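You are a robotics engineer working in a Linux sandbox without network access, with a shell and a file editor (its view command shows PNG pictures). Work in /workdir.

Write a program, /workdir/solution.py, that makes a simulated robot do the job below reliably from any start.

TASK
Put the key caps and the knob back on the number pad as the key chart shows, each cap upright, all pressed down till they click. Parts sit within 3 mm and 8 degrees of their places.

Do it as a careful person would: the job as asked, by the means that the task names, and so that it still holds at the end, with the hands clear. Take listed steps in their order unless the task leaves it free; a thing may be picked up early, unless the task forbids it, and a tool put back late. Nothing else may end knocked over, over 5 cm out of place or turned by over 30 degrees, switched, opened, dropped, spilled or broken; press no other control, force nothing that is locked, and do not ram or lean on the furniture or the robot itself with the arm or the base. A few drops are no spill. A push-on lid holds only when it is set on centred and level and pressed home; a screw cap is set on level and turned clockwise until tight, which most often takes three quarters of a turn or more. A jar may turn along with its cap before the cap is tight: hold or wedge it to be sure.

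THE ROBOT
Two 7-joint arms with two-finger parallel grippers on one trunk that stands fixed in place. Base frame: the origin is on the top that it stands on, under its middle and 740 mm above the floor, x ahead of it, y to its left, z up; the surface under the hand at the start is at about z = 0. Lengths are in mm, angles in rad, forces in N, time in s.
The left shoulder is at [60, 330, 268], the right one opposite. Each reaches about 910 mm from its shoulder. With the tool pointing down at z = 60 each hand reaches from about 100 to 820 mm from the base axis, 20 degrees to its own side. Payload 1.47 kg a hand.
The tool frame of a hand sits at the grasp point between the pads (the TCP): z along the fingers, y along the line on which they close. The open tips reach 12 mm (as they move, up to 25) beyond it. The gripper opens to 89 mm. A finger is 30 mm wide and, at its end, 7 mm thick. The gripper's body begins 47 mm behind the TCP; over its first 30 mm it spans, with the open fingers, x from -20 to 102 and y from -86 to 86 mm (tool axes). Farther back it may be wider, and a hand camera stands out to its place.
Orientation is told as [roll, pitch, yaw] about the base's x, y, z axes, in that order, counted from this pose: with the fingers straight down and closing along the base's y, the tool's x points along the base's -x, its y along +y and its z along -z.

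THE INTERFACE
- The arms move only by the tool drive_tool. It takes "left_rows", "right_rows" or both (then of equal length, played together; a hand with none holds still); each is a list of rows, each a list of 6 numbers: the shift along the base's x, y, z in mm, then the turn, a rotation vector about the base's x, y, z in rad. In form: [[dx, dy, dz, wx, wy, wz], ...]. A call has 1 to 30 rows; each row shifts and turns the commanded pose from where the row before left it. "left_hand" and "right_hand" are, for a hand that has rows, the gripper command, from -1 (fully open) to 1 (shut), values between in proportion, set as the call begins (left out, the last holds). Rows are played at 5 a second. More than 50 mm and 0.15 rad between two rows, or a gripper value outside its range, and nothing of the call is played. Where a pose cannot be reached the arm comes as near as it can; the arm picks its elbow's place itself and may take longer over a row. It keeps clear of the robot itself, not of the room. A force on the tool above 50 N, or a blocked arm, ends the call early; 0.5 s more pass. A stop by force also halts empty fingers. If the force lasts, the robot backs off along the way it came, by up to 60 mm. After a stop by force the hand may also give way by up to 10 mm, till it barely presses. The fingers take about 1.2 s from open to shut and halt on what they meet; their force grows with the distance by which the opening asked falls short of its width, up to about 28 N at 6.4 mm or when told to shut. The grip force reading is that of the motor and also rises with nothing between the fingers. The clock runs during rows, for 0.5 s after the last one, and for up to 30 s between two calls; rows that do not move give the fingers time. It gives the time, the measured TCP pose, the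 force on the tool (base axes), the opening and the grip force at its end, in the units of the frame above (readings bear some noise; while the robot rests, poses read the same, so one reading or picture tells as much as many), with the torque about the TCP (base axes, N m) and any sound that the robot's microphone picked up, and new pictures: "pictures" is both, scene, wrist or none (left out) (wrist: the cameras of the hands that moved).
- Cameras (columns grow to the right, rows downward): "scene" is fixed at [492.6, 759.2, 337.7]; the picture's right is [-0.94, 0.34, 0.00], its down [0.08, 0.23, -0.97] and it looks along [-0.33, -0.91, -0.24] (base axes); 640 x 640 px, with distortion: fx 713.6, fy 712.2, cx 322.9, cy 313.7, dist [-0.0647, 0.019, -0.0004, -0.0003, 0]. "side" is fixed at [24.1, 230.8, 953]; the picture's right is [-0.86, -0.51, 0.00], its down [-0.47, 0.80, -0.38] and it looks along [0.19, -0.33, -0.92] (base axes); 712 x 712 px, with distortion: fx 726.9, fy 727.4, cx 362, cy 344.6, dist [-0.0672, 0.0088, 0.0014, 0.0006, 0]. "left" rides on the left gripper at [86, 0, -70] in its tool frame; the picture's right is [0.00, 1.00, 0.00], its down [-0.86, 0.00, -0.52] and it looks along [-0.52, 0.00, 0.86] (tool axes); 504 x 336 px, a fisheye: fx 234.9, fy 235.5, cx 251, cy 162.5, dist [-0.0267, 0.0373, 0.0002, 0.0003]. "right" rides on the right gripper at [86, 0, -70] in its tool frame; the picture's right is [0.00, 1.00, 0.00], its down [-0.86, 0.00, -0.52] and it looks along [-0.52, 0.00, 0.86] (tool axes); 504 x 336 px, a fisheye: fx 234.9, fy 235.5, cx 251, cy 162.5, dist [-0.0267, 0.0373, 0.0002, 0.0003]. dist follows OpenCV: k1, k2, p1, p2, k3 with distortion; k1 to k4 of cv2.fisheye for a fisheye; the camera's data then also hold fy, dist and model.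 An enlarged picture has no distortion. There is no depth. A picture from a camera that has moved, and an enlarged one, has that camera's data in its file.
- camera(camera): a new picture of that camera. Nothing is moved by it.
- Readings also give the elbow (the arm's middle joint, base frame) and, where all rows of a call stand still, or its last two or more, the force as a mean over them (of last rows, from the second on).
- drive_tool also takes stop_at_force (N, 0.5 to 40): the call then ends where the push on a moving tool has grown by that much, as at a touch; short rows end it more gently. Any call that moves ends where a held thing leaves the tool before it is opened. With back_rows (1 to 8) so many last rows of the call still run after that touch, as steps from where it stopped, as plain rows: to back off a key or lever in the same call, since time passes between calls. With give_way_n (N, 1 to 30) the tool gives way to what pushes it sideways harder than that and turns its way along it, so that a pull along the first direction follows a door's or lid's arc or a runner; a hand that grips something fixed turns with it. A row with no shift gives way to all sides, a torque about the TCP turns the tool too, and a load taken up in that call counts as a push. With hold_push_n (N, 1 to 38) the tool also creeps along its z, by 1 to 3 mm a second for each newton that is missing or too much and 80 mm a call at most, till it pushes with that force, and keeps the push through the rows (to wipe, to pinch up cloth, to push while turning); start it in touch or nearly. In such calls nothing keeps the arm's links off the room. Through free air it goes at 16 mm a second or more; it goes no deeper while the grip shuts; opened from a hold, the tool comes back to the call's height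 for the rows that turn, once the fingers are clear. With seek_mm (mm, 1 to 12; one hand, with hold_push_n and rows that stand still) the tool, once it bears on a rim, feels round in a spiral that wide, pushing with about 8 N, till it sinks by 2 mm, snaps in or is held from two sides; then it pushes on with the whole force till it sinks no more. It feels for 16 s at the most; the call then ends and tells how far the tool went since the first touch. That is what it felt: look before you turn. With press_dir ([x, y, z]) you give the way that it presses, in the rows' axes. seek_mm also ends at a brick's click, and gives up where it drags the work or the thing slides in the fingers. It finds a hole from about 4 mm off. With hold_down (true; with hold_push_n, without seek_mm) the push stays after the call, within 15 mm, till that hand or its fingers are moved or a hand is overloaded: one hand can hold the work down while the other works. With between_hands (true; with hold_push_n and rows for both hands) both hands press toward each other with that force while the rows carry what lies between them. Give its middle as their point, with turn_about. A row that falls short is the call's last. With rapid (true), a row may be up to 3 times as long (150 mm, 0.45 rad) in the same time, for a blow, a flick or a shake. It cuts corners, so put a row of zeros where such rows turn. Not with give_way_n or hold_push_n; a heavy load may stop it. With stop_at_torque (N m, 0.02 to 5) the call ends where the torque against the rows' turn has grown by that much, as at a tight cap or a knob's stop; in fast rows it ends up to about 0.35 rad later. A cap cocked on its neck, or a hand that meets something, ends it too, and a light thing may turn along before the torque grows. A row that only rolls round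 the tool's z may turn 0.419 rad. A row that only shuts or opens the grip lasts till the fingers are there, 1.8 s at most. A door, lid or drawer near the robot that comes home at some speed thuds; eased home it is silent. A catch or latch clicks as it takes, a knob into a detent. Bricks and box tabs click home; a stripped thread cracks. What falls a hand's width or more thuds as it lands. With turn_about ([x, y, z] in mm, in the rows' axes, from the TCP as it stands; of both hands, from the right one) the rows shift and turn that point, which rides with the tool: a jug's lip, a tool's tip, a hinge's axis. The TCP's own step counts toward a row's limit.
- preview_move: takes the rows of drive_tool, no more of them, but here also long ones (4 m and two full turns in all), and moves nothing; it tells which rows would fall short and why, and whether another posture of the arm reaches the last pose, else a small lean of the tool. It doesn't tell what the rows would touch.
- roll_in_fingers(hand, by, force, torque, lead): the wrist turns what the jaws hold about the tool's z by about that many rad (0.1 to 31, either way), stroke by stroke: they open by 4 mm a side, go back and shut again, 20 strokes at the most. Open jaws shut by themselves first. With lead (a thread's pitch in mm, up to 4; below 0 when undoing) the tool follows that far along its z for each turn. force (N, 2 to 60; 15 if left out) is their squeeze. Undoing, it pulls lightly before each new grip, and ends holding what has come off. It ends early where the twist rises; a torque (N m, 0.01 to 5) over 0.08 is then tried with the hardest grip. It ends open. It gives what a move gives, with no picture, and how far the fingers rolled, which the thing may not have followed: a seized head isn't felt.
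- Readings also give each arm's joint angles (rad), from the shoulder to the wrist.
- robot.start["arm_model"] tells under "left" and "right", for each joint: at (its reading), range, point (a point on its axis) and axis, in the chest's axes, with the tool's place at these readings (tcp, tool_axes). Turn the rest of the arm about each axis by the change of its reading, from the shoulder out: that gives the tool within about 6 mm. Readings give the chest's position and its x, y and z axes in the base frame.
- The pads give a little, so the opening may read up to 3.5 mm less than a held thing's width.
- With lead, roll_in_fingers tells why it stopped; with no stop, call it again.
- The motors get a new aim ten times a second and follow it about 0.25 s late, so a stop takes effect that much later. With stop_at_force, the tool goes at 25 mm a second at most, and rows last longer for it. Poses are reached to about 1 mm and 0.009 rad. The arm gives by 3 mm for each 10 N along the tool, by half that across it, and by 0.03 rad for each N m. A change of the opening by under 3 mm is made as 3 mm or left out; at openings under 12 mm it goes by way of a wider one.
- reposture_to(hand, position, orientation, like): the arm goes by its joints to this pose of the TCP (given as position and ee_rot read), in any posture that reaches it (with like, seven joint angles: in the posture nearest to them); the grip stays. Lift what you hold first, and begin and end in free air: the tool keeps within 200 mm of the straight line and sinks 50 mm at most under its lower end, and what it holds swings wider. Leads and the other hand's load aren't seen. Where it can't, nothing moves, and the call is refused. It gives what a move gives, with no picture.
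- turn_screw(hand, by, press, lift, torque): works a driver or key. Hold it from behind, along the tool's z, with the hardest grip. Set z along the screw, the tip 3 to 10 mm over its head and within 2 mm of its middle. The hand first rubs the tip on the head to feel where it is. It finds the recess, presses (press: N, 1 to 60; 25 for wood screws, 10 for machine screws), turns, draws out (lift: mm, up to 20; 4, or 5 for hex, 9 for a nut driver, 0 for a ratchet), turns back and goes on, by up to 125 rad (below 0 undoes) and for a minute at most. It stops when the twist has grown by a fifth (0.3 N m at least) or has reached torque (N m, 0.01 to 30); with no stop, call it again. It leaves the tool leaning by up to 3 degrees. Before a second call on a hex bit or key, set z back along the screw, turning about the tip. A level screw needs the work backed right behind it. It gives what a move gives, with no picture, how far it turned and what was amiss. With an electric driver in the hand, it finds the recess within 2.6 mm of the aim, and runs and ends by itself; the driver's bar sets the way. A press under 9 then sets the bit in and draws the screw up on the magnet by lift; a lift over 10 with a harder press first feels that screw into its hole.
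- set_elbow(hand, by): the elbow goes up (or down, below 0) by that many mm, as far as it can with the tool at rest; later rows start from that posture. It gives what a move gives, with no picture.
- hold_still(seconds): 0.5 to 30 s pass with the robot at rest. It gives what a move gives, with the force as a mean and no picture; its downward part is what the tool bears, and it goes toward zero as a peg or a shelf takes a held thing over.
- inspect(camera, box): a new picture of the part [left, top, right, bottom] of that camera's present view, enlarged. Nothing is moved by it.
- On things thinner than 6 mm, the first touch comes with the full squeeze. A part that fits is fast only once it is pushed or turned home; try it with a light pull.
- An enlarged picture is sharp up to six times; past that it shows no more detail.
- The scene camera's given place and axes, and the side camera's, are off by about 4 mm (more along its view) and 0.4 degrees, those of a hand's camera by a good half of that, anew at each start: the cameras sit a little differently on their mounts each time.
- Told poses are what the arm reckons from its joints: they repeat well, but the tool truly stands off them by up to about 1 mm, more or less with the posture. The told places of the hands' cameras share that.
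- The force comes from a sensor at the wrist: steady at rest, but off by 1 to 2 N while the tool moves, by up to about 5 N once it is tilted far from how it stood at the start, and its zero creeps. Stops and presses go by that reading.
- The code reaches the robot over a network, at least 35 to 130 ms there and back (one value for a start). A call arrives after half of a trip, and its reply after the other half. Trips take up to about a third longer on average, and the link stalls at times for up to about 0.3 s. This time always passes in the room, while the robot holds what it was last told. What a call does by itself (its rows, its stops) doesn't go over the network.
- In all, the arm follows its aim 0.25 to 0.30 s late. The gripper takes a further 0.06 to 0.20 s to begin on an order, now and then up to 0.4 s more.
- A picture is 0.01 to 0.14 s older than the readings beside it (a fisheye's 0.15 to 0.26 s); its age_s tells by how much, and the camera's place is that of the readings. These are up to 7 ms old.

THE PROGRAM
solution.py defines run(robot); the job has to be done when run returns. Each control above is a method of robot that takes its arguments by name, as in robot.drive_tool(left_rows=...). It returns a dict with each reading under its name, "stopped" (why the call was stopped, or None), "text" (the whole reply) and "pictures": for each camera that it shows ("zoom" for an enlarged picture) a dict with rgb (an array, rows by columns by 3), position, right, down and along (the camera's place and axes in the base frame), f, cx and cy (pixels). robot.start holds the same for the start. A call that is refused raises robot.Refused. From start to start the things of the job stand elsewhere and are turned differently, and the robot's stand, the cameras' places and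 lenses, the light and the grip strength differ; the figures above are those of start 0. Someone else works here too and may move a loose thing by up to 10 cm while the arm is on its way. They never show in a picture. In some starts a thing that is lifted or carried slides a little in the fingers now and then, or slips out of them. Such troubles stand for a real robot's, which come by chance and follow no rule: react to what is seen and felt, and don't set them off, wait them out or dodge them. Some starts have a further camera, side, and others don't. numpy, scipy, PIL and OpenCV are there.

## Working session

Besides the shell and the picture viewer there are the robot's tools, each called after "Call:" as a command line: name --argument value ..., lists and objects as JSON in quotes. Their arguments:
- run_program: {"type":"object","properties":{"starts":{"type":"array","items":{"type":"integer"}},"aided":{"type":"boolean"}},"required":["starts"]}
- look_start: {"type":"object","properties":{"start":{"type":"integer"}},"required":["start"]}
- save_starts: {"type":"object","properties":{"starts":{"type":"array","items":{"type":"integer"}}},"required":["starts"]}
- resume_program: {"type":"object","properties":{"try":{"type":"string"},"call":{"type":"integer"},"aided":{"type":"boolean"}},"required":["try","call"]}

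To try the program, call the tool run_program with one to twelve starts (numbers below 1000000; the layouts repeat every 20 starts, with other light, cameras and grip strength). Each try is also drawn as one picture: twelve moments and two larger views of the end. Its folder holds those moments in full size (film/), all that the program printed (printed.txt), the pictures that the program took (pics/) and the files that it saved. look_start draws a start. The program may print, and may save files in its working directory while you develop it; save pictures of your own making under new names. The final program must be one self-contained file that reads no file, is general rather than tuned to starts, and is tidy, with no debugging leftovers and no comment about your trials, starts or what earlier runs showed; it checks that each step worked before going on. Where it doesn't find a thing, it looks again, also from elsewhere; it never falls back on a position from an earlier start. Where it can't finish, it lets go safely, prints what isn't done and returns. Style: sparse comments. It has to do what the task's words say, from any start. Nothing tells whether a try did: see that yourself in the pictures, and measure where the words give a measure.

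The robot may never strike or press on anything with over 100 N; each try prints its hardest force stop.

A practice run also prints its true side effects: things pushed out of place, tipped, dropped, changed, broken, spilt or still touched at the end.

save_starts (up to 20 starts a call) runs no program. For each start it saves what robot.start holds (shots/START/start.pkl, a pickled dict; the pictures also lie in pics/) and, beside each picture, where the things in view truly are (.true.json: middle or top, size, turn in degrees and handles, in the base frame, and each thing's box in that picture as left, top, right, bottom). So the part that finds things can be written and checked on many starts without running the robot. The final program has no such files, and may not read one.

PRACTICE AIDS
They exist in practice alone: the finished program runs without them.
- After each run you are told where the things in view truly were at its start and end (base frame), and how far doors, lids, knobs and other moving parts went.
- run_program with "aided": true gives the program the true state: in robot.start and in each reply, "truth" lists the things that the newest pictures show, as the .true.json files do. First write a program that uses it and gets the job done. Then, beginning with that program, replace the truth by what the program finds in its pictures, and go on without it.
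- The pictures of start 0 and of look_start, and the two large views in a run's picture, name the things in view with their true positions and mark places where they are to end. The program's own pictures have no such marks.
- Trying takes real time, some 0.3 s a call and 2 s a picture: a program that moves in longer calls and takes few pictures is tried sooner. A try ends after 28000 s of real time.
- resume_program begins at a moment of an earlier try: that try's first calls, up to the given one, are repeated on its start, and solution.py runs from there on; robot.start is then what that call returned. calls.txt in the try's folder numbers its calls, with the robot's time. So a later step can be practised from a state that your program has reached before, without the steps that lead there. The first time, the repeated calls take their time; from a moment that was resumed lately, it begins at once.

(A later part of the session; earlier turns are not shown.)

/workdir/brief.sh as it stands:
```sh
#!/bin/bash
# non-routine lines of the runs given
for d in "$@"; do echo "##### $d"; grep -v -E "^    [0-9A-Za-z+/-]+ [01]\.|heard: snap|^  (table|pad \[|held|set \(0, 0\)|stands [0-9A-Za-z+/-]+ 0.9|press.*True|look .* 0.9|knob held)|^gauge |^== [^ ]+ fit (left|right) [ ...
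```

Call:
run_program --starts '[30,31,35,36,38,39,21,23]'

```text
start 30: the program ran to its end; ended at 811 s after 605 calls; force stops 0; side effects: none; picture: runs/018_start30/film.png
truly, at the start (base frame, mm): number pad middle [225.0, -50.0, 15.0], turned -94.0 degrees; volume knob middle [343.0, -151.0, 9.0], turned 71.0 degrees; key cap middle [293.0, -158.0, 7.0], turned -76.0 degrees; key cap middle [194.0, -155.0, 7.0], turned -81.0 degrees; key cap middle [314.0, 62.0, 7.0], turned 166.0 degrees; key cap middle [314.0, 202.0, 7.0], turned -104.0 degrees; key cap middle [350.0, -220.0, 7.0], turned -171.0 degrees; key cap middle [182.0, -246.0, 7.0], turned -27.0 degrees; key cap middle [373.0, 88.0, 7.0], turned -169.0 degrees; key cap middle [259.0, 73.0, 7.0], turned -67.0 degrees; long key cap middle [207.0, -332.0, 7.0], turned -74.0 degrees; key cap middle [131.0, 89.0, 7.0], turned -92.0 degrees; key cap middle [366.0, -93.0, 7.0], turned -12.0 degrees; key cap middle [215.0, 183.0, 7.0], turned 122.0 degrees; key cap middle [334.0, 7.0, 7.0], turned -174.0 degrees; key cap middle [120.0, -52.0, 7.0], turned -156.0 degrees
truly, at the end (base frame, mm): number pad middle [225.0, -50.0, 15.0], turned -94.0 degrees; volume knob middle [277.0, -82.0, 27.0], turned -30.0 degrees; key cap middle [281.0, -25.0, 25.0], turned -95.0 degrees; key cap middle [259.0, -23.0, 25.0], turned -92.0 degrees; key cap middle [257.0, -42.0, 25.0], turned -93.0 degrees; key cap middle [256.0, -61.0, 25.0], turned -94.0 degrees; key cap middle [255.0, -80.0, 25.0], turned -94.0 degrees; key cap middle [240.0, -22.0, 25.0], turned -92.0 degrees; key cap middle [238.0, -41.0, 25.0], turned -92.0 degrees; key cap middle [237.0, -60.0, 25.0],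 turned -93.0 degrees; long key cap middle [226.0, -79.0, 25.0], turned -92.0 degrees; key cap middle [221.0, -21.0, 25.0], turned -95.0 degrees; key cap middle [219.0, -40.0, 25.0], turned -96.0 degrees; key cap middle [218.0, -59.0, 25.0], turned -92.0 degrees; key cap middle [202.0, -20.0, 25.0], turned -94.0 degrees; key cap middle [200.0, -39.0, 25.0], turned -93.0 degrees
All parts are seated.

start 31: the program ran to its end; ended at 1882 s after 1225 calls; force stops 0; side effects: none; picture: runs/018_start31/film.png
truly, at the start (base frame, mm): number pad middle [277.0, -80.0, 15.0], turned -81.0 degrees; volume knob middle [395.0, -136.0, 9.0], turned -142.0 degrees; key cap middle [436.0, -92.0, 7.0], turned -72.0 degrees; key cap middle [186.0, -168.0, 7.0], turned -88.0 degrees; key cap middle [443.0, 108.0, 7.0], turned -171.0 degrees; key cap middle [231.0, 193.0, 7.0], turned -81.0 degrees; key cap middle [396.0, -179.0, 7.0], turned 175.0 degrees; key cap middle [251.0, -215.0, 7.0], turned -31.0 degrees; key cap middle [419.0, -13.0, 7.0], turned -177.0 degrees; key cap middle [351.0, 67.0, 7.0], turned -72.0 degrees; long key cap middle [432.0, -310.0, 7.0], turned -96.0 degrees; key cap middle [222.0, 156.0, 7.0], turned -86.0 degrees; key cap middle [338.0, -229.0, 7.0], turned -8.0 degrees; key cap middle [331.0, 113.0, 7.0], turned -175.0 degrees; key cap middle [365.0, 17.0, 7.0], turned -76.0 degrees; key cap middle [296.0, 7.0, 7.0], turned 164.0 degrees
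truly, at the end (base frame, mm): number pad middle [276.0, -79.0, 15.0], turned -82.0 degrees; volume knob middle [333.0, -100.0, 27.0], turned -131.0 degrees; key cap middle [326.0, -43.0, 25.0], turned -82.0 degrees; key cap middle [304.0, -46.0, 25.0], turned -82.0 degrees; key cap middle [306.0, -65.0, 25.0], turned -82.0 degrees; key cap middle [309.0, -84.0, 25.0], turned -82.0 degrees; key cap middle [312.0, -103.0, 25.0], turned -81.0 degrees; key cap middle [285.0, -49.0, 25.0], turned -82.0 degrees; key cap middle [287.0, -68.0, 25.0], turned -83.0 degrees; key cap middle [290.0, -87.0, 25.0], turned -83.0 degrees; long key cap middle [283.0, -107.0, 25.0], turned -83.0 degrees; key cap middle [266.0, -52.0, 25.0], turned -82.0 degrees; key cap middle [269.0, -70.0, 25.0], turned -80.0 degrees; key cap middle [271.0, -89.0, 25.0], turned -82.0 degrees; key cap middle [247.0, -54.0, 25.0], turned -82.0 degrees; key cap middle [250.0, -73.0, 25.0], turned -80.0 degrees
Not seated: 0

start 35: the program ran to its end; ended at 866 s after 609 calls; force stops 0; side effects: none; picture: runs/018_start35/film.png
truly, at the start (base frame, mm): number pad middle [336.0, 47.0, 15.0], turned -104.0 degrees; volume knob middle [393.0, -80.0, 9.0], turned 66.0 degrees; key cap middle [355.0, -72.0, 7.0], turned -89.0 degrees; key cap middle [172.0, -4.0, 7.0], turned -82.0 degrees; key cap middle [371.0, 194.0, 7.0], turned 159.0 degrees; key cap middle [383.0, 283.0, 7.0], turned -141.0 degrees; key cap middle [348.0, -143.0, 7.0], turned 69.0 degrees; key cap middle [221.0, -53.0, 7.0], turned -35.0 degrees; key cap middle [168.0, 141.0, 7.0], turned 163.0 degrees; key cap middle [206.0, 121.0, 7.0], turned -110.0 degrees; long key cap middle [443.0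, -200.0, 7.0], turned -53.0 degrees; key cap middle [298.0, 310.0, 7.0], turned -52.0 degrees; key cap middle [210.0, -125.0, 7.0], turned 3.0 degrees; key cap middle [287.0, 231.0, 7.0], turned 145.0 degrees; key cap middle [318.0, 154.0, 7.0], turned -67.0 degrees; key cap middle [253.0, 158.0, 7.0], turned -175.0 degrees
truly, at the end (base frame, mm): number pad middle [336.0, 48.0, 15.0], turned -103.0 degrees; volume knob middle [382.0, 7.0, 27.0], turned -88.0 degrees; key cap middle [395.0, 63.0, 25.0], turned -103.0 degrees; key cap middle [373.0, 68.0, 25.0], turned -104.0 degrees; key cap middle [369.0, 50.0, 25.0], turned -103.0 degrees; key cap middle [365.0, 31.0, 25.0], turned -104.0 degrees; key cap middle [360.0, 13.0, 25.0], turned -104.0 degrees; key cap middle [355.0, 73.0, 25.0], turned -105.0 degrees; key cap middle [350.0, 54.0, 25.0], turned -103.0 degrees; key cap middle [346.0, 35.0, 25.0], turned -104.0 degrees; long key cap middle [332.0, 19.0, 25.0], turned -104.0 degrees; key cap middle [336.0, 77.0, 25.0], turned -102.0 degrees; key cap middle [332.0, 58.0, 25.0], turned -104.0 degrees; key cap middle [327.0, 40.0, 25.0], turned -105.0 degrees; key cap middle [318.0, 81.0, 25.0], turned -103.0 degrees; key cap middle [313.0, 63.0, 25.0], turned -103.0 degrees
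All parts are seated.

start 36: the program ran to its end; ended at 980 s after 721 calls; force stops 0; side effects: none; picture: runs/018_start36/film.png
truly, at the start (base frame, mm): number pad middle [272.0, -19.0, 15.0], turned -95.0 degrees; volume knob middle [379.0, -24.0, 9.0], turned 74.0 degrees; key cap middle [425.0, -32.0, 7.0], turned 60.0 degrees; key cap middle [166.0, -43.0, 7.0], turned -69.0 degrees; key cap middle [357.0, 128.0, 7.0], turned 166.0 degrees; key cap middle [456.0, 108.0, 7.0], turned -142.0 degrees; key cap middle [407.0, -90.0, 7.0], turned -114.0 degrees; key cap middle [327.0, -202.0, 7.0], turned -9.0 degrees; key cap middle [204.0, 93.0, 7.0], turned -173.0 degrees; key cap middle [288.0, 97.0, 7.0], turned -48.0 degrees; long key cap middle [377.0, -270.0, 7.0], turned -77.0 degrees; key cap middle [293.0, 259.0, 7.0], turned 160.0 degrees; key cap middle [235.0, -162.0, 7.0], turned -33.0 degrees; key cap middle [202.0, 133.0, 7.0], turned 177.0 degrees; key cap middle [419.0, 58.0, 7.0], turned -91.0 degrees; key cap middle [160.0, 16.0, 7.0], turned -149.0 degrees
truly, at the end (base frame, mm): number pad middle [272.0, -19.0, 15.0], turned -95.0 degrees; volume knob middle [323.0, -52.0, 27.0], turned -160.0 degrees; key cap middle [328.0, 5.0, 25.0], turned -96.0 degrees; key cap middle [306.0, 7.0, 25.0], turned -95.0 degrees; key cap middle [305.0, -12.0, 25.0], turned -95.0 degrees; key cap middle [303.0, -31.0, 25.0], turned -95.0 degrees; key cap middle [301.0, -50.0, 25.0], turned -96.0 degrees; key cap middle [287.0, 9.0, 25.0], turned -95.0 degrees; key cap middle [286.0, -10.0, 25.0], turned -95.0 degrees; key cap middle [284.0, -29.0, 25.0], turned -94.0 degrees; long key cap middle [273.0, -47.0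, 25.0], turned -96.0 degrees; key cap middle [268.0, 10.0, 25.0], turned -95.0 degrees; key cap middle [267.0, -9.0, 25.0], turned -99.0 degrees; key cap middle [265.0, -28.0, 25.0], turned -96.0 degrees; key cap middle [249.0, 12.0, 25.0], turned -94.0 degrees; key cap middle [248.0, -7.0, 25.0], turned -98.0 degrees
All parts are seated.

start 38: the program ran to its end; ended at 1039 s after 746 calls; force stops 0; side effects: none; picture: runs/018_start38/film.png
truly, at the start (base frame, mm): number pad middle [323.0, -114.0, 15.0], turned -74.0 degrees; volume knob middle [339.0, -295.0, 9.0], turned 73.0 degrees; key cap middle [425.0, -209.0, 7.0], turned -86.0 degrees; key cap middle [178.0, -168.0, 7.0], turned -77.0 degrees; key cap middle [353.0, 45.0, 7.0], turned 166.0 degrees; key cap middle [398.0, 35.0, 7.0], turned -130.0 degrees; key cap middle [437.0, -260.0, 7.0], turned 138.0 degrees; key cap middle [250.0, -317.0, 7.0], turned -16.0 degrees; key cap middle [355.0, -4.0, 7.0], turned -150.0 degrees; key cap middle [192.0, -23.0, 7.0], turned -47.0 degrees; long key cap middle [397.0, -371.0, 7.0], turned -76.0 degrees; key cap middle [114.0, -44.0, 7.0], turned -136.0 degrees; key cap middle [394.0, -301.0, 7.0], turned -2.0 degrees; key cap middle [382.0, 96.0, 7.0], turned 127.0 degrees; key cap middle [436.0, -27.0, 7.0], turned 112.0 degrees; key cap middle [236.0, -14.0, 7.0], turned 163.0 degrees
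truly, at the end (base frame, mm): number pad middle [323.0, -114.0, 15.0], turned -74.0 degrees; volume knob middle [382.0, -127.0, 27.0], turned 147.0 degrees; key cap middle [367.0, -72.0, 25.0], turned -74.0 degrees; key cap middle [345.0, -78.0, 25.0], turned -74.0 degrees; key cap middle [351.0, -96.0, 25.0], turned -74.0 degrees; key cap middle [356.0, -114.0, 25.0], turned -74.0 degrees; key cap middle [361.0, -133.0, 25.0], turned -74.0 degrees; key cap middle [327.0, -83.0, 25.0], turned -73.0 degrees; key cap middle [332.0, -101.0, 25.0], turned -74.0 degrees; key cap middle [337.0, -119.0, 25.0], turned -73.0 degrees; long key cap middle [333.0, -140.0, 25.0], turned -75.0 degrees; key cap middle [309.0, -88.0, 25.0], turned -74.0 degrees; key cap middle [314.0, -106.0, 25.0], turned -76.0 degrees; key cap middle [319.0, -125.0, 25.0], turned -76.0 degrees; key cap middle [290.0, -93.0, 25.0], turned -75.0 degrees; key cap middle [296.0, -111.0, 25.0], turned -76.0 degrees
All parts are seated.

start 39: the program ran to its end; ended at 889 s after 659 calls; force stops 0; side effects: none; picture: runs/018_start39/film.png
truly, at the start (base frame, mm): number pad middle [324.0, 43.0, 15.0], turned -94.0 degrees; volume knob middle [410.0, -90.0, 9.0], turned 70.0 degrees; key cap middle [400.0, -40.0, 7.0], turned -78.0 degrees; key cap middle [182.0, -25.0, 7.0], turned -91.0 degrees; key cap middle [358.0, 205.0, 7.0], turned 25.0 degrees; key cap middle [261.0, 249.0, 7.0], turned -88.0 degrees; key cap middle [338.0, -141.0, 7.0], turned 172.0 degrees; key cap middle [192.0, -135.0, 7.0], turned -1.0 degrees; key cap middle [295.0, 200.0, 7.0], turned -165.0 degrees; key cap middle [420.0, 121.0, 7.0], turned -91.0 degrees; long key cap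 middle [384.0, -171.0, 7.0], turned -94.0 degrees; key cap middle [187.0, 234.0, 7.0], turned -44.0 degrees; key cap middle [350.0, -42.0, 7.0], turned 6.0 degrees; key cap middle [383.0, 257.0, 7.0], turned 126.0 degrees; key cap middle [330.0, 143.0, 7.0], turned -133.0 degrees; key cap middle [153.0, 67.0, 7.0], turned 173.0 degrees
truly, at the end (base frame, mm): number pad middle [325.0, 44.0, 15.0], turned -94.0 degrees; volume knob middle [376.0, 12.0, 27.0], turned 150.0 degrees; key cap middle [380.0, 69.0, 25.0], turned -93.0 degrees; key cap middle [358.0, 70.0, 25.0], turned -92.0 degrees; key cap middle [357.0, 51.0, 25.0], turned -94.0 degrees; key cap middle [356.0, 32.0, 25.0], turned -95.0 degrees; key cap middle [354.0, 13.0, 25.0], turned -91.0 degrees; key cap middle [339.0, 71.0, 25.0], turned -94.0 degrees; key cap middle [338.0, 52.0, 25.0], turned -94.0 degrees; key cap middle [337.0, 33.0, 25.0], turned -94.0 degrees; long key cap middle [326.0, 15.0, 25.0], turned -94.0 degrees; key cap middle [320.0, 73.0, 25.0], turned -94.0 degrees; key cap middle [319.0, 54.0, 25.0], turned -94.0 degrees; key cap middle [318.0, 35.0, 25.0], turned -94.0 degrees; key cap middle [301.0, 74.0, 25.0], turned -94.0 degrees; key cap middle [300.0, 55.0, 25.0], turned -95.0 degrees
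All parts are seated.

start 21: the program ran to its end; ended at 875 s after 638 calls; force stops 0; side effects: none; picture: runs/018_start21/film.png
truly, at the start (base frame, mm): number pad middle [302.0, 87.0, 15.0], turned -104.0 degrees; volume knob middle [487.0, -78.0, 9.0], turned 27.0 degrees; key cap middle [349.0, -3.0, 7.0], turned -75.0 degrees; key cap middle [190.0, 51.0, 7.0], turned -57.0 degrees; key cap middle [353.0, 241.0, 7.0], turned 172.0 degrees; key cap middle [350.0, 332.0, 7.0], turned -107.0 degrees; key cap middle [371.0, -51.0, 7.0], turned -166.0 degrees; key cap middle [313.0, -119.0, 7.0], turned -17.0 degrees; key cap middle [358.0, 290.0, 7.0], turned -147.0 degrees; key cap middle [301.0, 190.0, 7.0], turned -77.0 degrees; long key cap middle [428.0, -166.0, 7.0], turned -37.0 degrees; key cap middle [212.0, 199.0, 7.0], turned 43.0 degrees; key cap middle [251.0, -17.0, 7.0], turned 1.0 degrees; key cap middle [211.0, 294.0, 7.0], turned 139.0 degrees; key cap middle [374.0, 193.0, 7.0], turned -83.0 degrees; key cap middle [195.0, 94.0, 7.0], turned 164.0 degrees
truly, at the end (base frame, mm): number pad middle [301.0, 87.0, 15.0], turned -104.0 degrees; volume knob middle [347.0, 46.0, 27.0], turned -82.0 degrees; key cap middle [360.0, 102.0, 25.0], turned -104.0 degrees; key cap middle [339.0, 107.0, 25.0], turned -104.0 degrees; key cap middle [334.0, 89.0, 25.0], turned -105.0 degrees; key cap middle [330.0, 70.0, 25.0], turned -104.0 degrees; key cap middle [325.0, 52.0, 25.0], turned -104.0 degrees; key cap middle [321.0, 112.0, 25.0], turned -102.0 degrees; key cap middle [316.0, 93.0, 25.0], turned -103.0 degrees; key cap middle [311.0, 75.0, 25.0], turned -104.0 degrees; long key cap middle [297.0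, 59.0, 25.0], turned -106.0 degrees; key cap middle [302.0, 116.0, 25.0], turned -104.0 degrees; key cap middle [297.0, 98.0, 25.0], turned -103.0 degrees; key cap middle [293.0, 79.0, 25.0], turned -104.0 degrees; key cap middle [284.0, 121.0, 25.0], turned -105.0 degrees; key cap middle [279.0, 102.0, 25.0], turned -104.0 degrees
All parts are seated.

start 23: the program ran to its end; ended at 923 s after 679 calls; force stops 0; side effects: none; picture: runs/018_start23/film.png
truly, at the start (base frame, mm): number pad middle [355.0, 4.0, 15.0], turned -101.0 degrees; volume knob middle [443.0, -158.0, 9.0], turned 94.0 degrees; key cap middle [346.0, -110.0, 7.0], turned -95.0 degrees; key cap middle [236.0, 2.0, 7.0], turned -75.0 degrees; key cap middle [375.0, 136.0, 7.0], turned -176.0 degrees; key cap middle [426.0, 204.0, 7.0], turned -150.0 degrees; key cap middle [234.0, -79.0, 7.0], turned -21.0 degrees; key cap middle [148.0, -123.0, 7.0], turned -17.0 degrees; key cap middle [421.0, 101.0, 7.0], turned -170.0 degrees; key cap middle [190.0, 39.0, 7.0], turned -70.0 degrees; long key cap middle [268.0, -288.0, 7.0], turned -60.0 degrees; key cap middle [102.0, 161.0, 7.0], turned 38.0 degrees; key cap middle [376.0, -167.0, 7.0], turned 31.0 degrees; key cap middle [181.0, 198.0, 7.0], turned 127.0 degrees; key cap middle [308.0, 98.0, 7.0], turned -126.0 degrees; key cap middle [307.0, 152.0, 7.0], turned 66.0 degrees
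truly, at the end (base frame, mm): number pad middle [355.0, 4.0, 15.0], turned -101.0 degrees; volume knob middle [403.0, -34.0, 27.0], turned 13.0 degrees; key cap middle [413.0, 22.0, 25.0], turned -101.0 degrees; key cap middle [392.0, 26.0, 25.0], turned -101.0 degrees; key cap middle [388.0, 8.0, 25.0], turned -100.0 degrees; key cap middle [385.0, -11.0, 25.0], turned -101.0 degrees; key cap middle [381.0, -30.0, 25.0], turned -101.0 degrees; key cap middle [373.0, 30.0, 25.0], turned -100.0 degrees; key cap middle [370.0, 11.0, 25.0], turned -100.0 degrees; key cap middle [366.0, -7.0, 25.0], turned -100.0 degrees; long key cap middle [353.0, -24.0, 25.0], turned -100.0 degrees; key cap middle [354.0, 34.0, 25.0], turned -102.0 degrees; key cap middle [351.0, 15.0, 25.0], turned -102.0 degrees; key cap middle [347.0, -4.0, 25.0], turned -98.0 degrees; key cap middle [336.0, 37.0, 25.0], turned -102.0 degrees; key cap middle [332.0, 18.0, 25.0], turned -102.0 degrees
All parts are seated.
```

```bash
cd /workdir; W=150 ./brief.sh runs/018_start31 | grep -v -E "no view|^outline|^pad \[" | head -150
```

```text
##### runs/018_start31
chart 0.835 [490.48 -69.42 -1.55 0.5 4.37] wall -646.0
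read 0.961 []
found 18 missing [] [('c', 366, 374), ('c', 278, 311), ('c', 278, 437), ('c', 370, 309), ('c', 271, 372), ('c', 285, 369), ('c', 266, 432), ('c', 254,
gauged [ 0.6 -0.4 -0.6] [270.17 -81.17 0. -1.42]
gauged [-2.16 0.55 1.8 ] [270.06 -81.03 0. -1.42]
TROUBLE 9 the grip missed [352.1 65.6 37.5] 12.0
== Del fit right 15.678 [ 2.27 -0.1 -0.9 2.49 -0.12 0.72 0.15] 2 525.6
== + shift right 16.441 [ 0.05 -0.16 0. 2.55 -0. 0.75 -1.41] [ 430.83 -310.32 25.71] 37.2 715.7
 took 35.5 37.2 [-0.03 -0.5 -0.06] [ 0.5 -0.03 18.65]
 put down + 0.0 0.615 [ 0.53 0.5 -0. ] [ 350.53 -199.5 7.75] tilt 0.001
== 0 shift left 34.569 [1.29 0.57 0. 1.6 0.54 1.02 1.31] [ 143.35 -275.59 29.83] 37.2 681.9
TROUBLE 0 the grip missed [ 144.2 -275.5 110. ] 6.7
== 0 shift left 35.89 [1.29 0.57 0. 1.61 0.54 1.02 1.31] [ 143.78 -274.22 29.83] 37.2 817.0
TROUBLE 0 the grip missed [ 143.6 -273.8 110. ] 6.4
== 0 shift left 40.881 [1.29 0.57 0. 1.61 0.54 1.02 1.31] [ 143.77 -274.33 29.83] 37.2 843.4
TROUBLE 0 the grip missed [ 143.6 -274. 109.7] 7.7
== 0 shift left 47.462 [ 1.11 0.72 0. 1.54 1.04 1.32 -2.23] [ 147.81 -273.54 27.2 ] 37.2 869.5
TROUBLE 0 the grip missed [ 147.6 -273.4 104.8] 6.4
== 0 shift left 52.352 [ 1.11 0.71 0. 1.55 1.04 1.31 -2.24] [ 147.23 -272.15 27.2 ] 37.2 897.9
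TROUBLE 0 the grip missed [ 146.8 -272.1 104.9] 6.7
== 0 shift left 56.981 [1.29 0.57 0. 1.6 0.53 1.02 1.3 ] [ 142.52 -275.01 29.83] 37.2 923.0
TROUBLE 0 the grip missed [ 142.4 -274.4 111.2] 6.4
== 0 shift left 61.718 [ 1.11 0.72 0. 1.54 1.03 1.32 -2.24] [ 148.37 -271.6 27.2 ] 37.2 949.2
TROUBLE 0 the grip missed [ 148.8 -272. 104.1] 6.4
== 0 shift left 67.516 [ 1.11 0.73 0. 1.53 1.03 1.33 -2.23] [ 147.45 -272.71 27.2 ] 37.2 976.7
TROUBLE 0 the grip missed [ 146.9 -272.7 107. ] 6.4
== 0 shift left 72.623 [ 1.11 0.72 0. 1.53 1.03 1.32 -2.23] [ 147.18 -272.66 27.2 ] 37.2 1001.2
TROUBLE 0 the grip missed [ 147.5 -272.4 106.2] 6.7
== 0 shift left 78.561 [ 1.11 0.72 0. 1.54 1.04 1.31 -2.23] [ 146.21 -274.19 27.2 ] 37.2 1025.8
TROUBLE 0 the grip missed [ 146.1 -274.2 107.7] 6.1
== 0 shift left 81.354 [1.29 0.57 0. 1.61 0.54 1.02 1.3 ] [ 142.83 -273.77 29.83] 37.2 1050.8
TROUBLE 0 the grip missed [ 142.9 -274. 110.3] 6.4
== 0 shift left 87.218 [ 1.11 0.72 0. 1.54 1.04 1.31 -2.23] [ 147.95 -272.94 27.2 ] 37.2 1077.6
TROUBLE 0 the grip missed [ 148.1 -272.2 104.7] 8.0
== 0 shift left 93.449 [ 1.11 0.72 0. 1.55 1.04 1.31 -2.23] [ 145.75 -272.9 27.2 ] 37.2 1105.2
TROUBLE 0 the grip missed [ 146.3 -272.3 107.3] 6.7
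== 0 shift left 97.459 [ 1.11 0.72 0. 1.55 1.04 1.31 -2.23] [ 147.37 -272.71 27.2 ] 37.2 1130.8
TROUBLE 0 the grip missed [ 147.4 -271.9 105. ] 8.0
== 0 shift left 121.143 [1.35 0.62 0. 1.49 0.27 1.1 1.23] [ 146.03 -275.65 28.39] 40.262 1155.5
 refused left [ 1.22 0.4 0.03 1.46 0.28 1.28 -1.58] [1.35 0.62 0. 1.49 0.27 1.1 1.23]
 refused left [ 1.2 0.41 0.05 1.24 0.26 1.47 -1.53] [1.35 0.62 0. 1.49 0.27 1.1 1.23]
 refused left [ 0.87 0.2 -0.01 1.69 0.22 1.43 -2.32] [1.35 0.62 0. 1.49 0.27 1.1 1.23]
 refused left [ 0.86 0.2 0. 1.49 0.21 1.63 -2.29] [1.35 0.62 0. 1.49 0.27 1.1 1.23]
TROUBLE 0 there is no free way for the arm [340. -76.9 330.1] 47.2
== 0 shift left 113.746 [1.32 0.48 0. 1.78 0.59 0.81 1.53] [ 141.23 -271.68 29.57] 40.262 1175.7
TROUBLE 0 the grip missed [ 141.8 -271.6 105.7] 7.2
== 0 shift left 112.425 [ 1.11 0.72 0. 1.53 1.03 1.32 -2.23] [ 147.7 -273. 27.2] 37.2 1203.8
TROUBLE 0 the grip missed [ 147.3 -272.4 104.9] 7.7
== 0 shift left 123.862 [1.32 0.48 0. 1.78 0.6 0.81 1.54] [ 141.26 -272.32 29.57] 40.262 1233.3
TROUBLE 0 the grip missed [ 142. -272.5 106.6] 6.4
== 0 shift right 134.09 [ 0.86 -0.96 -0.45 3.01 -0.22 1.49 0.42] [ 144.23 -274.3 29.83] 37.2 791.4
TROUBLE 0 the grip missed [ 144.4 -274.2 109.6] 7.7
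== 0 shift right 136.934 [ 0.84 -0.97 -0.45 3.01 -0.22 1.5 0.41] [ 144.38 -275.72 29.83] 37.2 1290.0
TROUBLE 0 the grip missed [ 144.8 -275.3 110.1] 8.0
== 0 shift left 138.399 [ 1.19 0.63 0. 1.58 0.84 1.15 -2.08] [ 144.03 -275.03 29.44] 37.2 1265.7
 refused left [ 0.71 -0. -0.81 0.96 -0.01 2.19 -1.5 ] [ 1.19 0.63 0. 1.58 0.84 1.15 -2.08]
 refused left [ 1.15 0.46 0.02 1.29 0.74 1.5 -1.76] [ 1.19 0.63 0. 1.58 0.84 1.15 -2.08]
 refused left [ 1.23 0.4 0.01 1.45 0.29 1.28 -1.59] [ 1.19 0.63 0. 1.58 0.84 1.15 -2.08]
 refused left [ 1.21 0.41 0.02 1.24 0.27 1.48 -1.53] [ 1.19 0.63 0. 1.58 0.84 1.15 -2.08]
TROUBLE 0 there is no free way for the arm [ 194.6 -251.5 329.6] 44.0
== 0 shift left 137.973 [1.36 0.55 0. 1.6 0.3 0.98 1.51] [ 139.97 -274.84 28.67] 37.2 1344.5
 refused left [ 1.22 0.24 0.06 1.71 0.27 1.08 -1.19] [1.36 0.55 0. 1.6 0.3 0.98 1.51]
 refused left [ 1.21 0.4 0.04 1.45 0.28 1.28 -1.58] [1.36 0.55 0. 1.6 0.3 0.98 1.51]
 refused left [ 1.19 0.41 0.05 1.24 0.26 1.48 -1.53] [1.36 0.55 0. 1.6 0.3 0.98 1.51]
 refused left [ 0.92 -0.11 -0.1 2.09 0.29 1.16 -1.65] [1.36 0.55 0. 1.6 0.3 0.98 1.51]
TROUBLE 0 there is no free way for the arm [321.5 -33.6 259.5] 43.5
== 0 shift right 146.424 [ 0.85 -0.97 -0.45 3.01 -0.22 1.5 0.42] [ 142.94 -274.97 29.83] 37.2 1323.4
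TROUBLE 0 the grip missed [ 143.2 -274.6 110.5] 7.7
== 0 shift right 147.418 [ 0.85 -0.97 -0.45 3.01 -0.22 1.5 0.42] [ 143.74 -275.08 29.83] 37.2 1395.7
TROUBLE 0 the grip missed [ 144. -274.9 110.1] 7.2
 shape knob [ 395. -138. 14.] 4 0.816 [ 395.31 -137.39 8.36] tilt 0.781
TROUBLE knob it does not stand on its stem [ 334.1 -101.4 72.9] 22.7
 shape knob [275.38 -79.77 25. ] 4 0.806 [ 334.12 -101.06 28.98] tilt 4.319
 shape knob [ 334.12 -101.06 28.98] 4 0.797 [ 333.33 -101.39 28.98] tilt 8.078
== knob seat right 0.006 [ 0.7 -0.19 0. 2.61 -0. 0.71 0.56] 1517.9
== 0 shift right 151.742 [ 0.85 -0.97 -0.45 3.01 -0.22 1.5 0.41] [ 144.19 -275.27 29.83] 37.2 1542.4
TROUBLE 0 the grip missed [ 145. -275. 110.] 7.2
== 0 shift left 133.791 [1.29 0.57 0. 1.6 0.53 1.02 1.31] [ 144.23 -274.79 29.83] 37.2 1371.1
TROUBLE 0 the grip missed [ 143.7 -274.3 110.1] 7.2
== 0 shift left 139.02 [ 1.43 0.78 -0.45 1.52 1.28 1.51 -2.3 ] [ 147.35 -273.33 27.2 ] 37.2 1599.8
TROUBLE 0 the grip missed [ 146.9 -272.3 105.3] 8.0
== 0 shift left 144.209 [ 1.43 0.77 -0.45 1.52 1.28 1.51 -2.3 ] [ 146.99 -273.35 27.2 ] 37.2 1628.9
TROUBLE 0 the grip missed [ 146.8 -272.9 106.2] 6.7
== 0 shift right 159.759 [ 0.86 -0.97 -0.45 3.01 -0.21 1.49 0.42] [ 143.58 -273.8 29.83] 37.2 1575.0
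TROUBLE 0 the grip missed [ 143.5 -274.1 109.8] 6.4
== 0 shift left 159.108 [ 1.15 0.55 0. 1.83 1.27 1.04 -2.24] [ 144.09 -272.05 27.05] 40.262 1660.0
TROUBLE 0 the grip missed [ 143.4 -272.2 96.3] 7.7
== 0 shift left 158.403 [1.32 0.48 0. 1.78 0.6 0.81 1.53] [ 141.84 -271.56 29.57] 40.262 1716.3
TROUBLE 0 the grip missed [ 141.9 -272. 105.6] 7.7
== 0 shift left 155.514 [1.29 0.57 0. 1.61 0.54 1.02 1.31] [ 144.56 -274.68 29.83] 37.2 1744.2
TROUBLE 0 the grip missed [ 144.4 -274.1 110.4] 6.4
== 0 shift left 163.4 [ 1.43 0.77 -0.45 1.52 1.28 1.51 -2.31] [ 147.68 -271.57 27.2 ] 37.2 1771.7
TROUBLE 0 the grip missed [ 147.9 -271.6 104.7] 6.1
== 0 shift left 165.995 [1.29 0.56 0. 1.61 0.54 1.02 1.31] [ 143.16 -273.41 29.83] 37.2 1800.5
TROUBLE 0 the grip missed [ 143. -273.2 110.4] 6.4
== 0 shift right 164.367 [ 0.85 -0.96 -0.45 3.01 -0.22 1.49 0.41] [ 144.2 -274.64 29.83] 37.2 1690.4
TROUBLE 0 the grip missed [ 144. -274.7 109.9] 6.1
== 0 shift right 172.288 [ 1.01 -0.96 -0.45 3. -0.27 1.51 0.29] [ 143.13 -274.44 29.57] 40.262 1855.6
TROUBLE 0 the grip missed [ 143.1 -273.2 105.8] 7.7
Not seated: 0
```

```bash
cd /workdir && W=150 ./brief.sh runs/018_start{30,35,36,38,39,21,23} | grep -v -E "no view|^outline|^pad \[|^gauged|^chart|^read" | head -150
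```

```text
##### runs/018_start30
found 18 missing [] [('c', 199, 431), ('c', 199, 311), ('c', 198, 444), ('c', 226, 311), ('c', 316, 375), ('c', 226, 438), ('c', 230, 372), ('c', 299,
== 2 fit left 18.056 [ 1.42 -0.08 0. 2.5 0. 0.72 0.27] 2 705.6
 shape knob [ 343. -151. 14.] 4 0.772 [ 344.18 -151.57 8.07] tilt 2.083
All parts are seated.
##### runs/018_start35
 weak / 0.772 [549.44 480.35 14. ]
found 18 missing [] [('c', 368, 476), ('c', 368, 350), ('c', 278, 412), ('c', 280, 348), ('c', 372, 411), ('c', 355, 352), ('c', 287, 473), ('c', 266,
TROUBLE / the grip missed [372.5 194.3 39.3] 12.5
 shape knob [392. -82. 14.] 4 0.799 [391.78 -80.73 8.15] tilt 0.924
All parts are seated.
##### runs/018_start36
 weak / 0.755 [551.75 435.29 14. ]
 weak Enter 0.921 [ 437.03 -230.74 14. ]
found 18 missing [] [('c', 370, 429), ('c', 281, 492), ('c', 280, 365), ('c', 269, 428), ('c', 282, 426), ('c', 373, 363), ('c', 256, 429), ('c', 269,
 ['stopped in row 8 (right hand): the held thing left the tool; the commanded pose is now the measured one'] [282.1 148.2 80.3]
TROUBLE 4 it slipped out of the fingers [282.1 148.2 80.3] 12.0
 shape 4 [239. 141. 14.] 4 0.707 [238.42 141.34 8.58] tilt 93.43
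== 4 shift right 27.264 [ 1.27 0.17 0. 2.19 -0.34 0.66 -1.89] [239.49 141.65 29.43] 18.083 379.4
 took 17.6 18.083 [-0.09 0.05 -0.23] [ 6.11 -0.12 19.72]
 ['stopped in row 6 (right hand): the held thing left the tool; the commanded pose is now the measured one'] [250.6 161. 110.5]
TROUBLE 4 it slipped out of the fingers [250.6 161. 110.5] 8.1
 shape 4 [193. 270. 14.] 4 0.624 [192.44 271.98 7.61] tilt 91.858
== 4 shift right 42.038 [ 1.36 0.59 0. 1.54 0. 1.01 -2.07] [186.69 270.27 26.6 ] 18.393 436.7
 took 17.6 18.393 [0.61 0.23 0.3 ] [-5.39 -0.01 19.28]
 put down 4 1.0 2.833 [-0.55 0.5 1.23] [244.47 190.44 13.22] tilt 34.791
TROUBLE 5 the grip missed [ 234.8 -160.9 36.1] 12.0
 shape knob [380. -24. 14.] 4 0.79 [379.12 -23.72 7.43] tilt 1.077
 stands Enter 0.879 [0.09 0.02 0. ] -0.71
 stands Enter 0.872 [0.08 0.01 0. ] -0.696
All parts are seated.
##### runs/018_start38
 weak - 0.754 [260.85 193.46 14. ]
found 18 missing [] [('c', 368, 320), ('c', 279, 383), ('c', 272, 318), ('c', 257, 320), ('c', 288, 317), ('c', 380, 325), ('c', 291, 388), ('c', 267,
== 3 fit right 10.634 [0.55 0.07 0. 2.33 0. 0.74 1.75] 2 411.3
 set (1.2, 0) [ 0.3 -0.97 24.35] True [-0.14 -0.23 21.05] home 21.302 [0.4 1.4 0.1]
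== 4 fit left 18.263 [ 1.43 -0.11 0. 2.53 0. 0.71 0.63] 2 639.0
== Enter shift left 22.277 [ 1.23 0.96 0. 0.97 0.05 0.96 -0.18] [ 302.49 -382.7 28.67] 37.2 673.1
 took 35.5 37.2 [-0.41 -0.65 0.13] [-7.2 -0.52 20.66]
 put down Enter 0.25 0.303 [ 0.98 0.33 -0. ] [246.02 -19.66 7.2 ] tilt 0.111
== 0 fit left 22.118 [ 1.38 0.76 0. 1.29 0. 1.09 -0.51] 1 742.9
 refused left [ 1.09 0.35 0.02 1.94 -0.01 0.85 -1.75] [ 1.38 0.76 0. 1.29 0. 1.09 -0.51]
 refused left [ 1.05 0.19 0.07 1.51 -0.01 1.44 -1.75] [ 1.38 0.76 0. 1.29 0. 1.09 -0.51]
 refused left [ 0.93 -0.39 0.01 2.13 0.01 1.4 -1.41] [ 1.38 0.76 0. 1.29 0. 1.09 -0.51]
 refused left [ 0.89 -0.39 0.05 2.13 0.02 1.4 0.15] [ 1.38 0.76 0. 1.29 0. 1.09 -0.51]
TROUBLE 0 there is no free way for the arm [270.1 32.7 330.1] 26.9
== 0 shift left 24.088 [ 1.08 0.93 0.45 1.01 -0.14 1.38 1.1 ] [ 178.8 -313.08 28.67] 37.2 766.2
 took 35.5 37.2 [0.09 0.35 0.18] [ 6.74 0.43 20.83]
 put down 0 -0.25 1.463 [ 0.58 0.07 -0.17] [230.54 -19.97 7.15] tilt 0.284
 shape knob [ 340. -298. 14.] 4 0.68 [ 339.54 -295.8 7.7 ] tilt 2.392
TROUBLE knob it does not stand on its stem [ 381.9 -126.9 71.9] 22.8
 shape knob [434. 460. 14.] 4 0.336 [405.16 447.89 12.61] tilt 4.866
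 shape knob [434. 473. 14.] 4 0.304 [434.59 499.3 13.77] tilt 55.616
 shape knob [435. 486. 14.] 4 0.305 [434.64 502.66 12.12] tilt 73.84
 shape knob [434. 499. 14.] 4 0.315 [433.3 478.67 11.77] tilt 64.546
 shape knob [ 323.23 -115.29 25. ] 4 0.694 [ 383.63 -127.59 25.38] tilt 81.599
 shape knob [ 383.63 -127.59 25.38] 4 0.733 [ 382.83 -126.67 27.23] tilt 2.855
== knob seat left 0.109 [ 0.96 0.43 0. 1.82 0. 0.89 -0.34] 1005.2
All parts are seated.
##### runs/018_start39
 weak / 0.764 [548.88 482.96 14. ]
found 18 missing [] [('c', 367, 479), ('c', 366, 352), ('c', 277, 415), ('c', 279, 350), ('c', 372, 414), ('c', 378, 357), ('c', 356, 472), ('c', 265,
 reposture off [ 0.99 0. 0. 2.41 -0. 0.73 1.08] [ 1.78 0.01 -0.79 2.4 0.02 0.73 1.05]
 reposture off [ 0.92 0. 0. 2.41 -0. 0.73 -1.08] [ 1.61 0.01 -0.69 2.4 0.02 0.73 -1.09]
 shape knob [409. -89. 14.] 4 0.812 [410.62 -89.66 7.84] tilt 0.498
TROUBLE knob it does not stand on its stem [376.8 11.2 71.4] 22.8
 shape knob [324.14 43.75 25. ] 4 0.761 [376.32 12.72 27.2 ] tilt 6.555
 shape knob [376.32 12.72 27.2 ] 4 0.74 [377.13 12.42 28.17] tilt 6.221
== knob seat left 0.012 [ 0.79 0.1 0. 2.29 0. 0.75 -0.85] 861.5
All parts are seated.
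##### runs/018_start21
found 18 missing [] [('c', 365, 407), ('c', 276, 470), ('c', 279, 405), ('c', 377, 412), ('c', 289, 469), ('c', 264, 465), ('c', 352, 409), ('c', 267,
== - fit left 14.429 [ 0.89 0.22 0. 2.13 0. 0.79 -2.01] 1 54.5
== x shift left 22.297 [-0.15 -0.38 0. 2.73 0.28 0.92 0.93] [348.43 332.13 29.43] 18.0 678.2
 took 16.8 18.0 [-0.08 0.44 -0.58] [ 6.06 0.2 21.01]
 put down x -0.25 1.23 [ 0.53 0.71 -0.02] [320.54 190.66 7.15] tilt 0.205
 shape knob [484. -76. 14.] 4 0.742 [486.04 -77.09 7.47] tilt 0.857
== knob shift right 28.1 [0.45 0.1 0. 2.33 0.73 0.54 1.64] [485.42 -79.87 30.5 ] 14.805 777.7
 took 16.0 14.805 [ 0.3 0.43 -0.77] [ 7.51 0.17 21.08]
 put down knob -0.45 0.358 [-0.05 0.39 0.18] [ 379.92 -124.65 9.45] tilt 0.0
 shape knob [ 380. -124. 14.] 4 0.824 [ 378.7 -123.13 7.79] tilt 0.756
 stands Enter 0.89 [0.1 0.01 0. ] -1.591
 stands Enter 0.896 [ 0.09 -0. 0. ] -1.72
All parts are seated.
##### runs/018_start23
found 18 missing [] [('c', 366, 429), ('c', 277, 491), ('c', 276, 366), ('c', 369, 364), ('c', 269, 429), ('c', 255, 432), ('c', 289, 365), ('c', 354,
 ['stopped in row 10 (right hand): the held thing left the tool; the commanded pose is now the measured one'] [383.1 40.6 80.6]
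TROUBLE / it slipped out of the fingers [383.1 40.6 80.6] 11.9
== / shift right 20.008 [ 0.9 0.28 0. 2.01 0. 0.85 -0.79] [382.38 72.71 26.5 ] 18.0 172.7
 took 16.9 18.0 [0.5 0.34 0.47] [-6.24 -0.58 19.98]
 put down / 0.0 0.159 [ 0.25 -0.16 0.05] [305.15 -95.13 7.32] tilt 0.462
TROUBLE 2 the grip missed [305. 152.5 36.1] 11.9
 shape knob [ 439. -156. 14.] 4 0.758 [ 442.75 -157.63 8.33] tilt 1.494
 ['stopped in row 12 (left hand): the held thing left the tool; the commanded pose is now the measured one'] [412.4 -69.1 79.6]
TROUBLE knob it slipped out of the fingers [412.4 -69.1 79.6] 8.6
 shape knob [417. -90. 14.] 4 0.77 [417.2 -87.48 8.19] tilt 1.421
All parts are seated.
```

View /workdir/runs/018_start31/film.png

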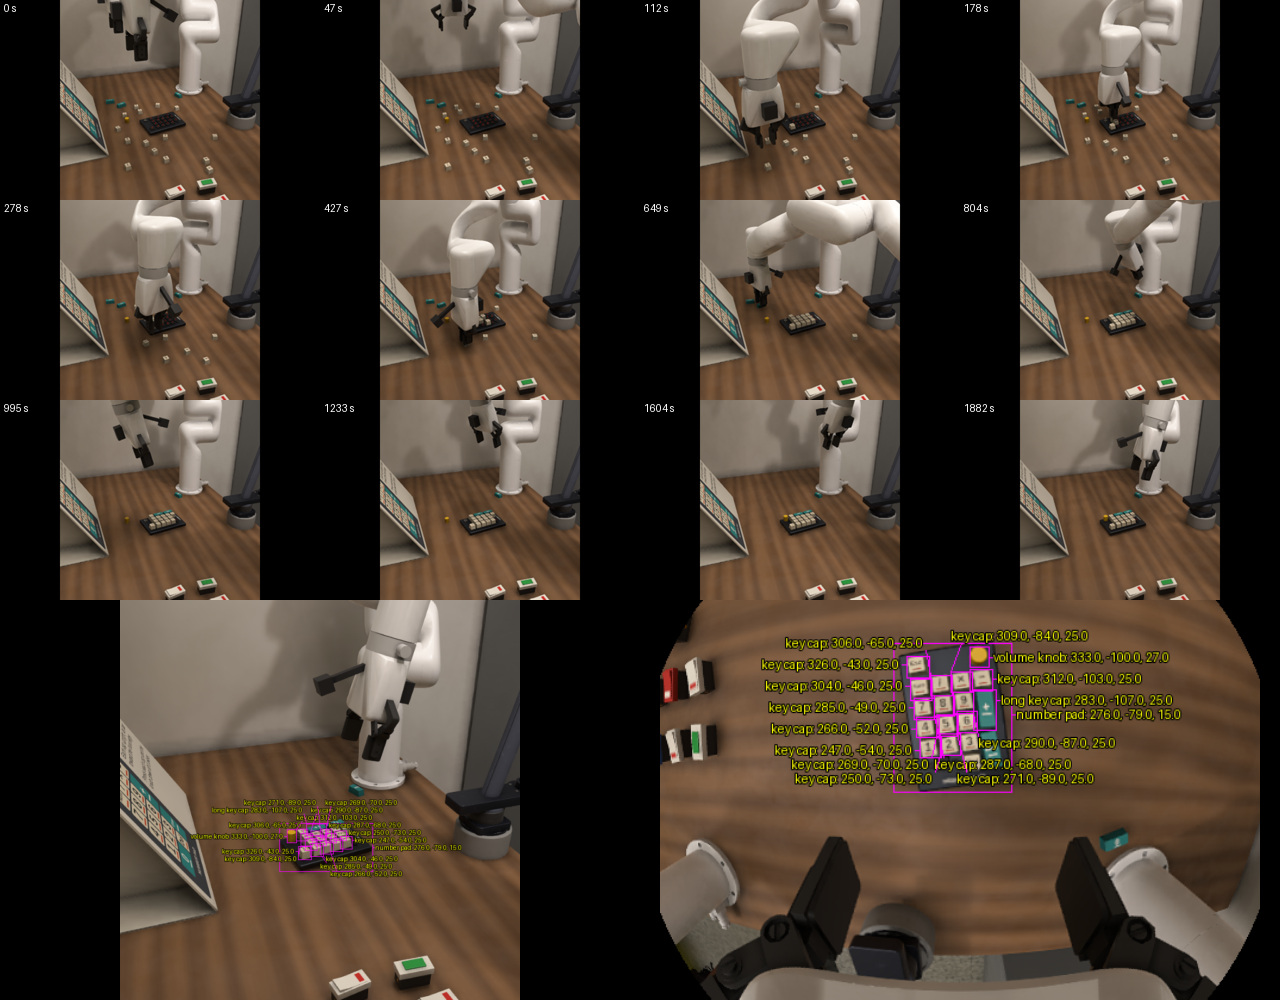

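```bash
cd /workdir && ls runs/018_start31 | head; grep -n "" runs/018_start31/calls.txt | sed -n '560,600p' | cut -c1-260
```

```text
calls.txt
film
film.png
log.txt
pics
printed.txt
solution.py
560:560 779.4 s drive_tool
561:561 781.4 s drive_tool
562:562 782.4 s drive_tool
563:563 783.5 s drive_tool
564:564 784.5 s drive_tool
565:565 785.5 s drive_tool
566:566 788.1 s drive_tool
567:567 791.4 s reposture_to
568:568 794.6 s drive_tool
569:569 798.6 s reposture_to
570:570 798.7 s inspect
571:571 799.6 s drive_tool
572:572 800.4 s drive_tool
573:573 801.2 s drive_tool
574:574 803.7 s drive_tool
575:575 805.1 s drive_tool
576:576 807.0 s reposture_to
577:577 810.3 s drive_tool
578:578 810.4 s inspect
579:579 812.9 s reposture_to
580:580 813.0 s inspect
581:581 817.0 s reposture_to
582:582 817.1 s inspect
583:583 821.4 s drive_tool
584:584 823.7 s reposture_to
585:585 825.5 s reposture_to
586:586 825.6 s inspect
587:587 826.5 s drive_tool
588:588 827.3 s drive_tool
589:589 828.1 s drive_tool
590:590 830.4 s drive_tool
591:591 831.6 s drive_tool
592:592 833.4 s reposture_to
593:593 836.6 s drive_tool
594:594 836.7 s inspect
595:595 839.4 s reposture_to
596:596 839.5 s inspect
597:597 843.4 s reposture_to
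598:598 843.5 s inspect
599:599 847.3 s drive_tool
600:600 849.6 s reposture_to
```

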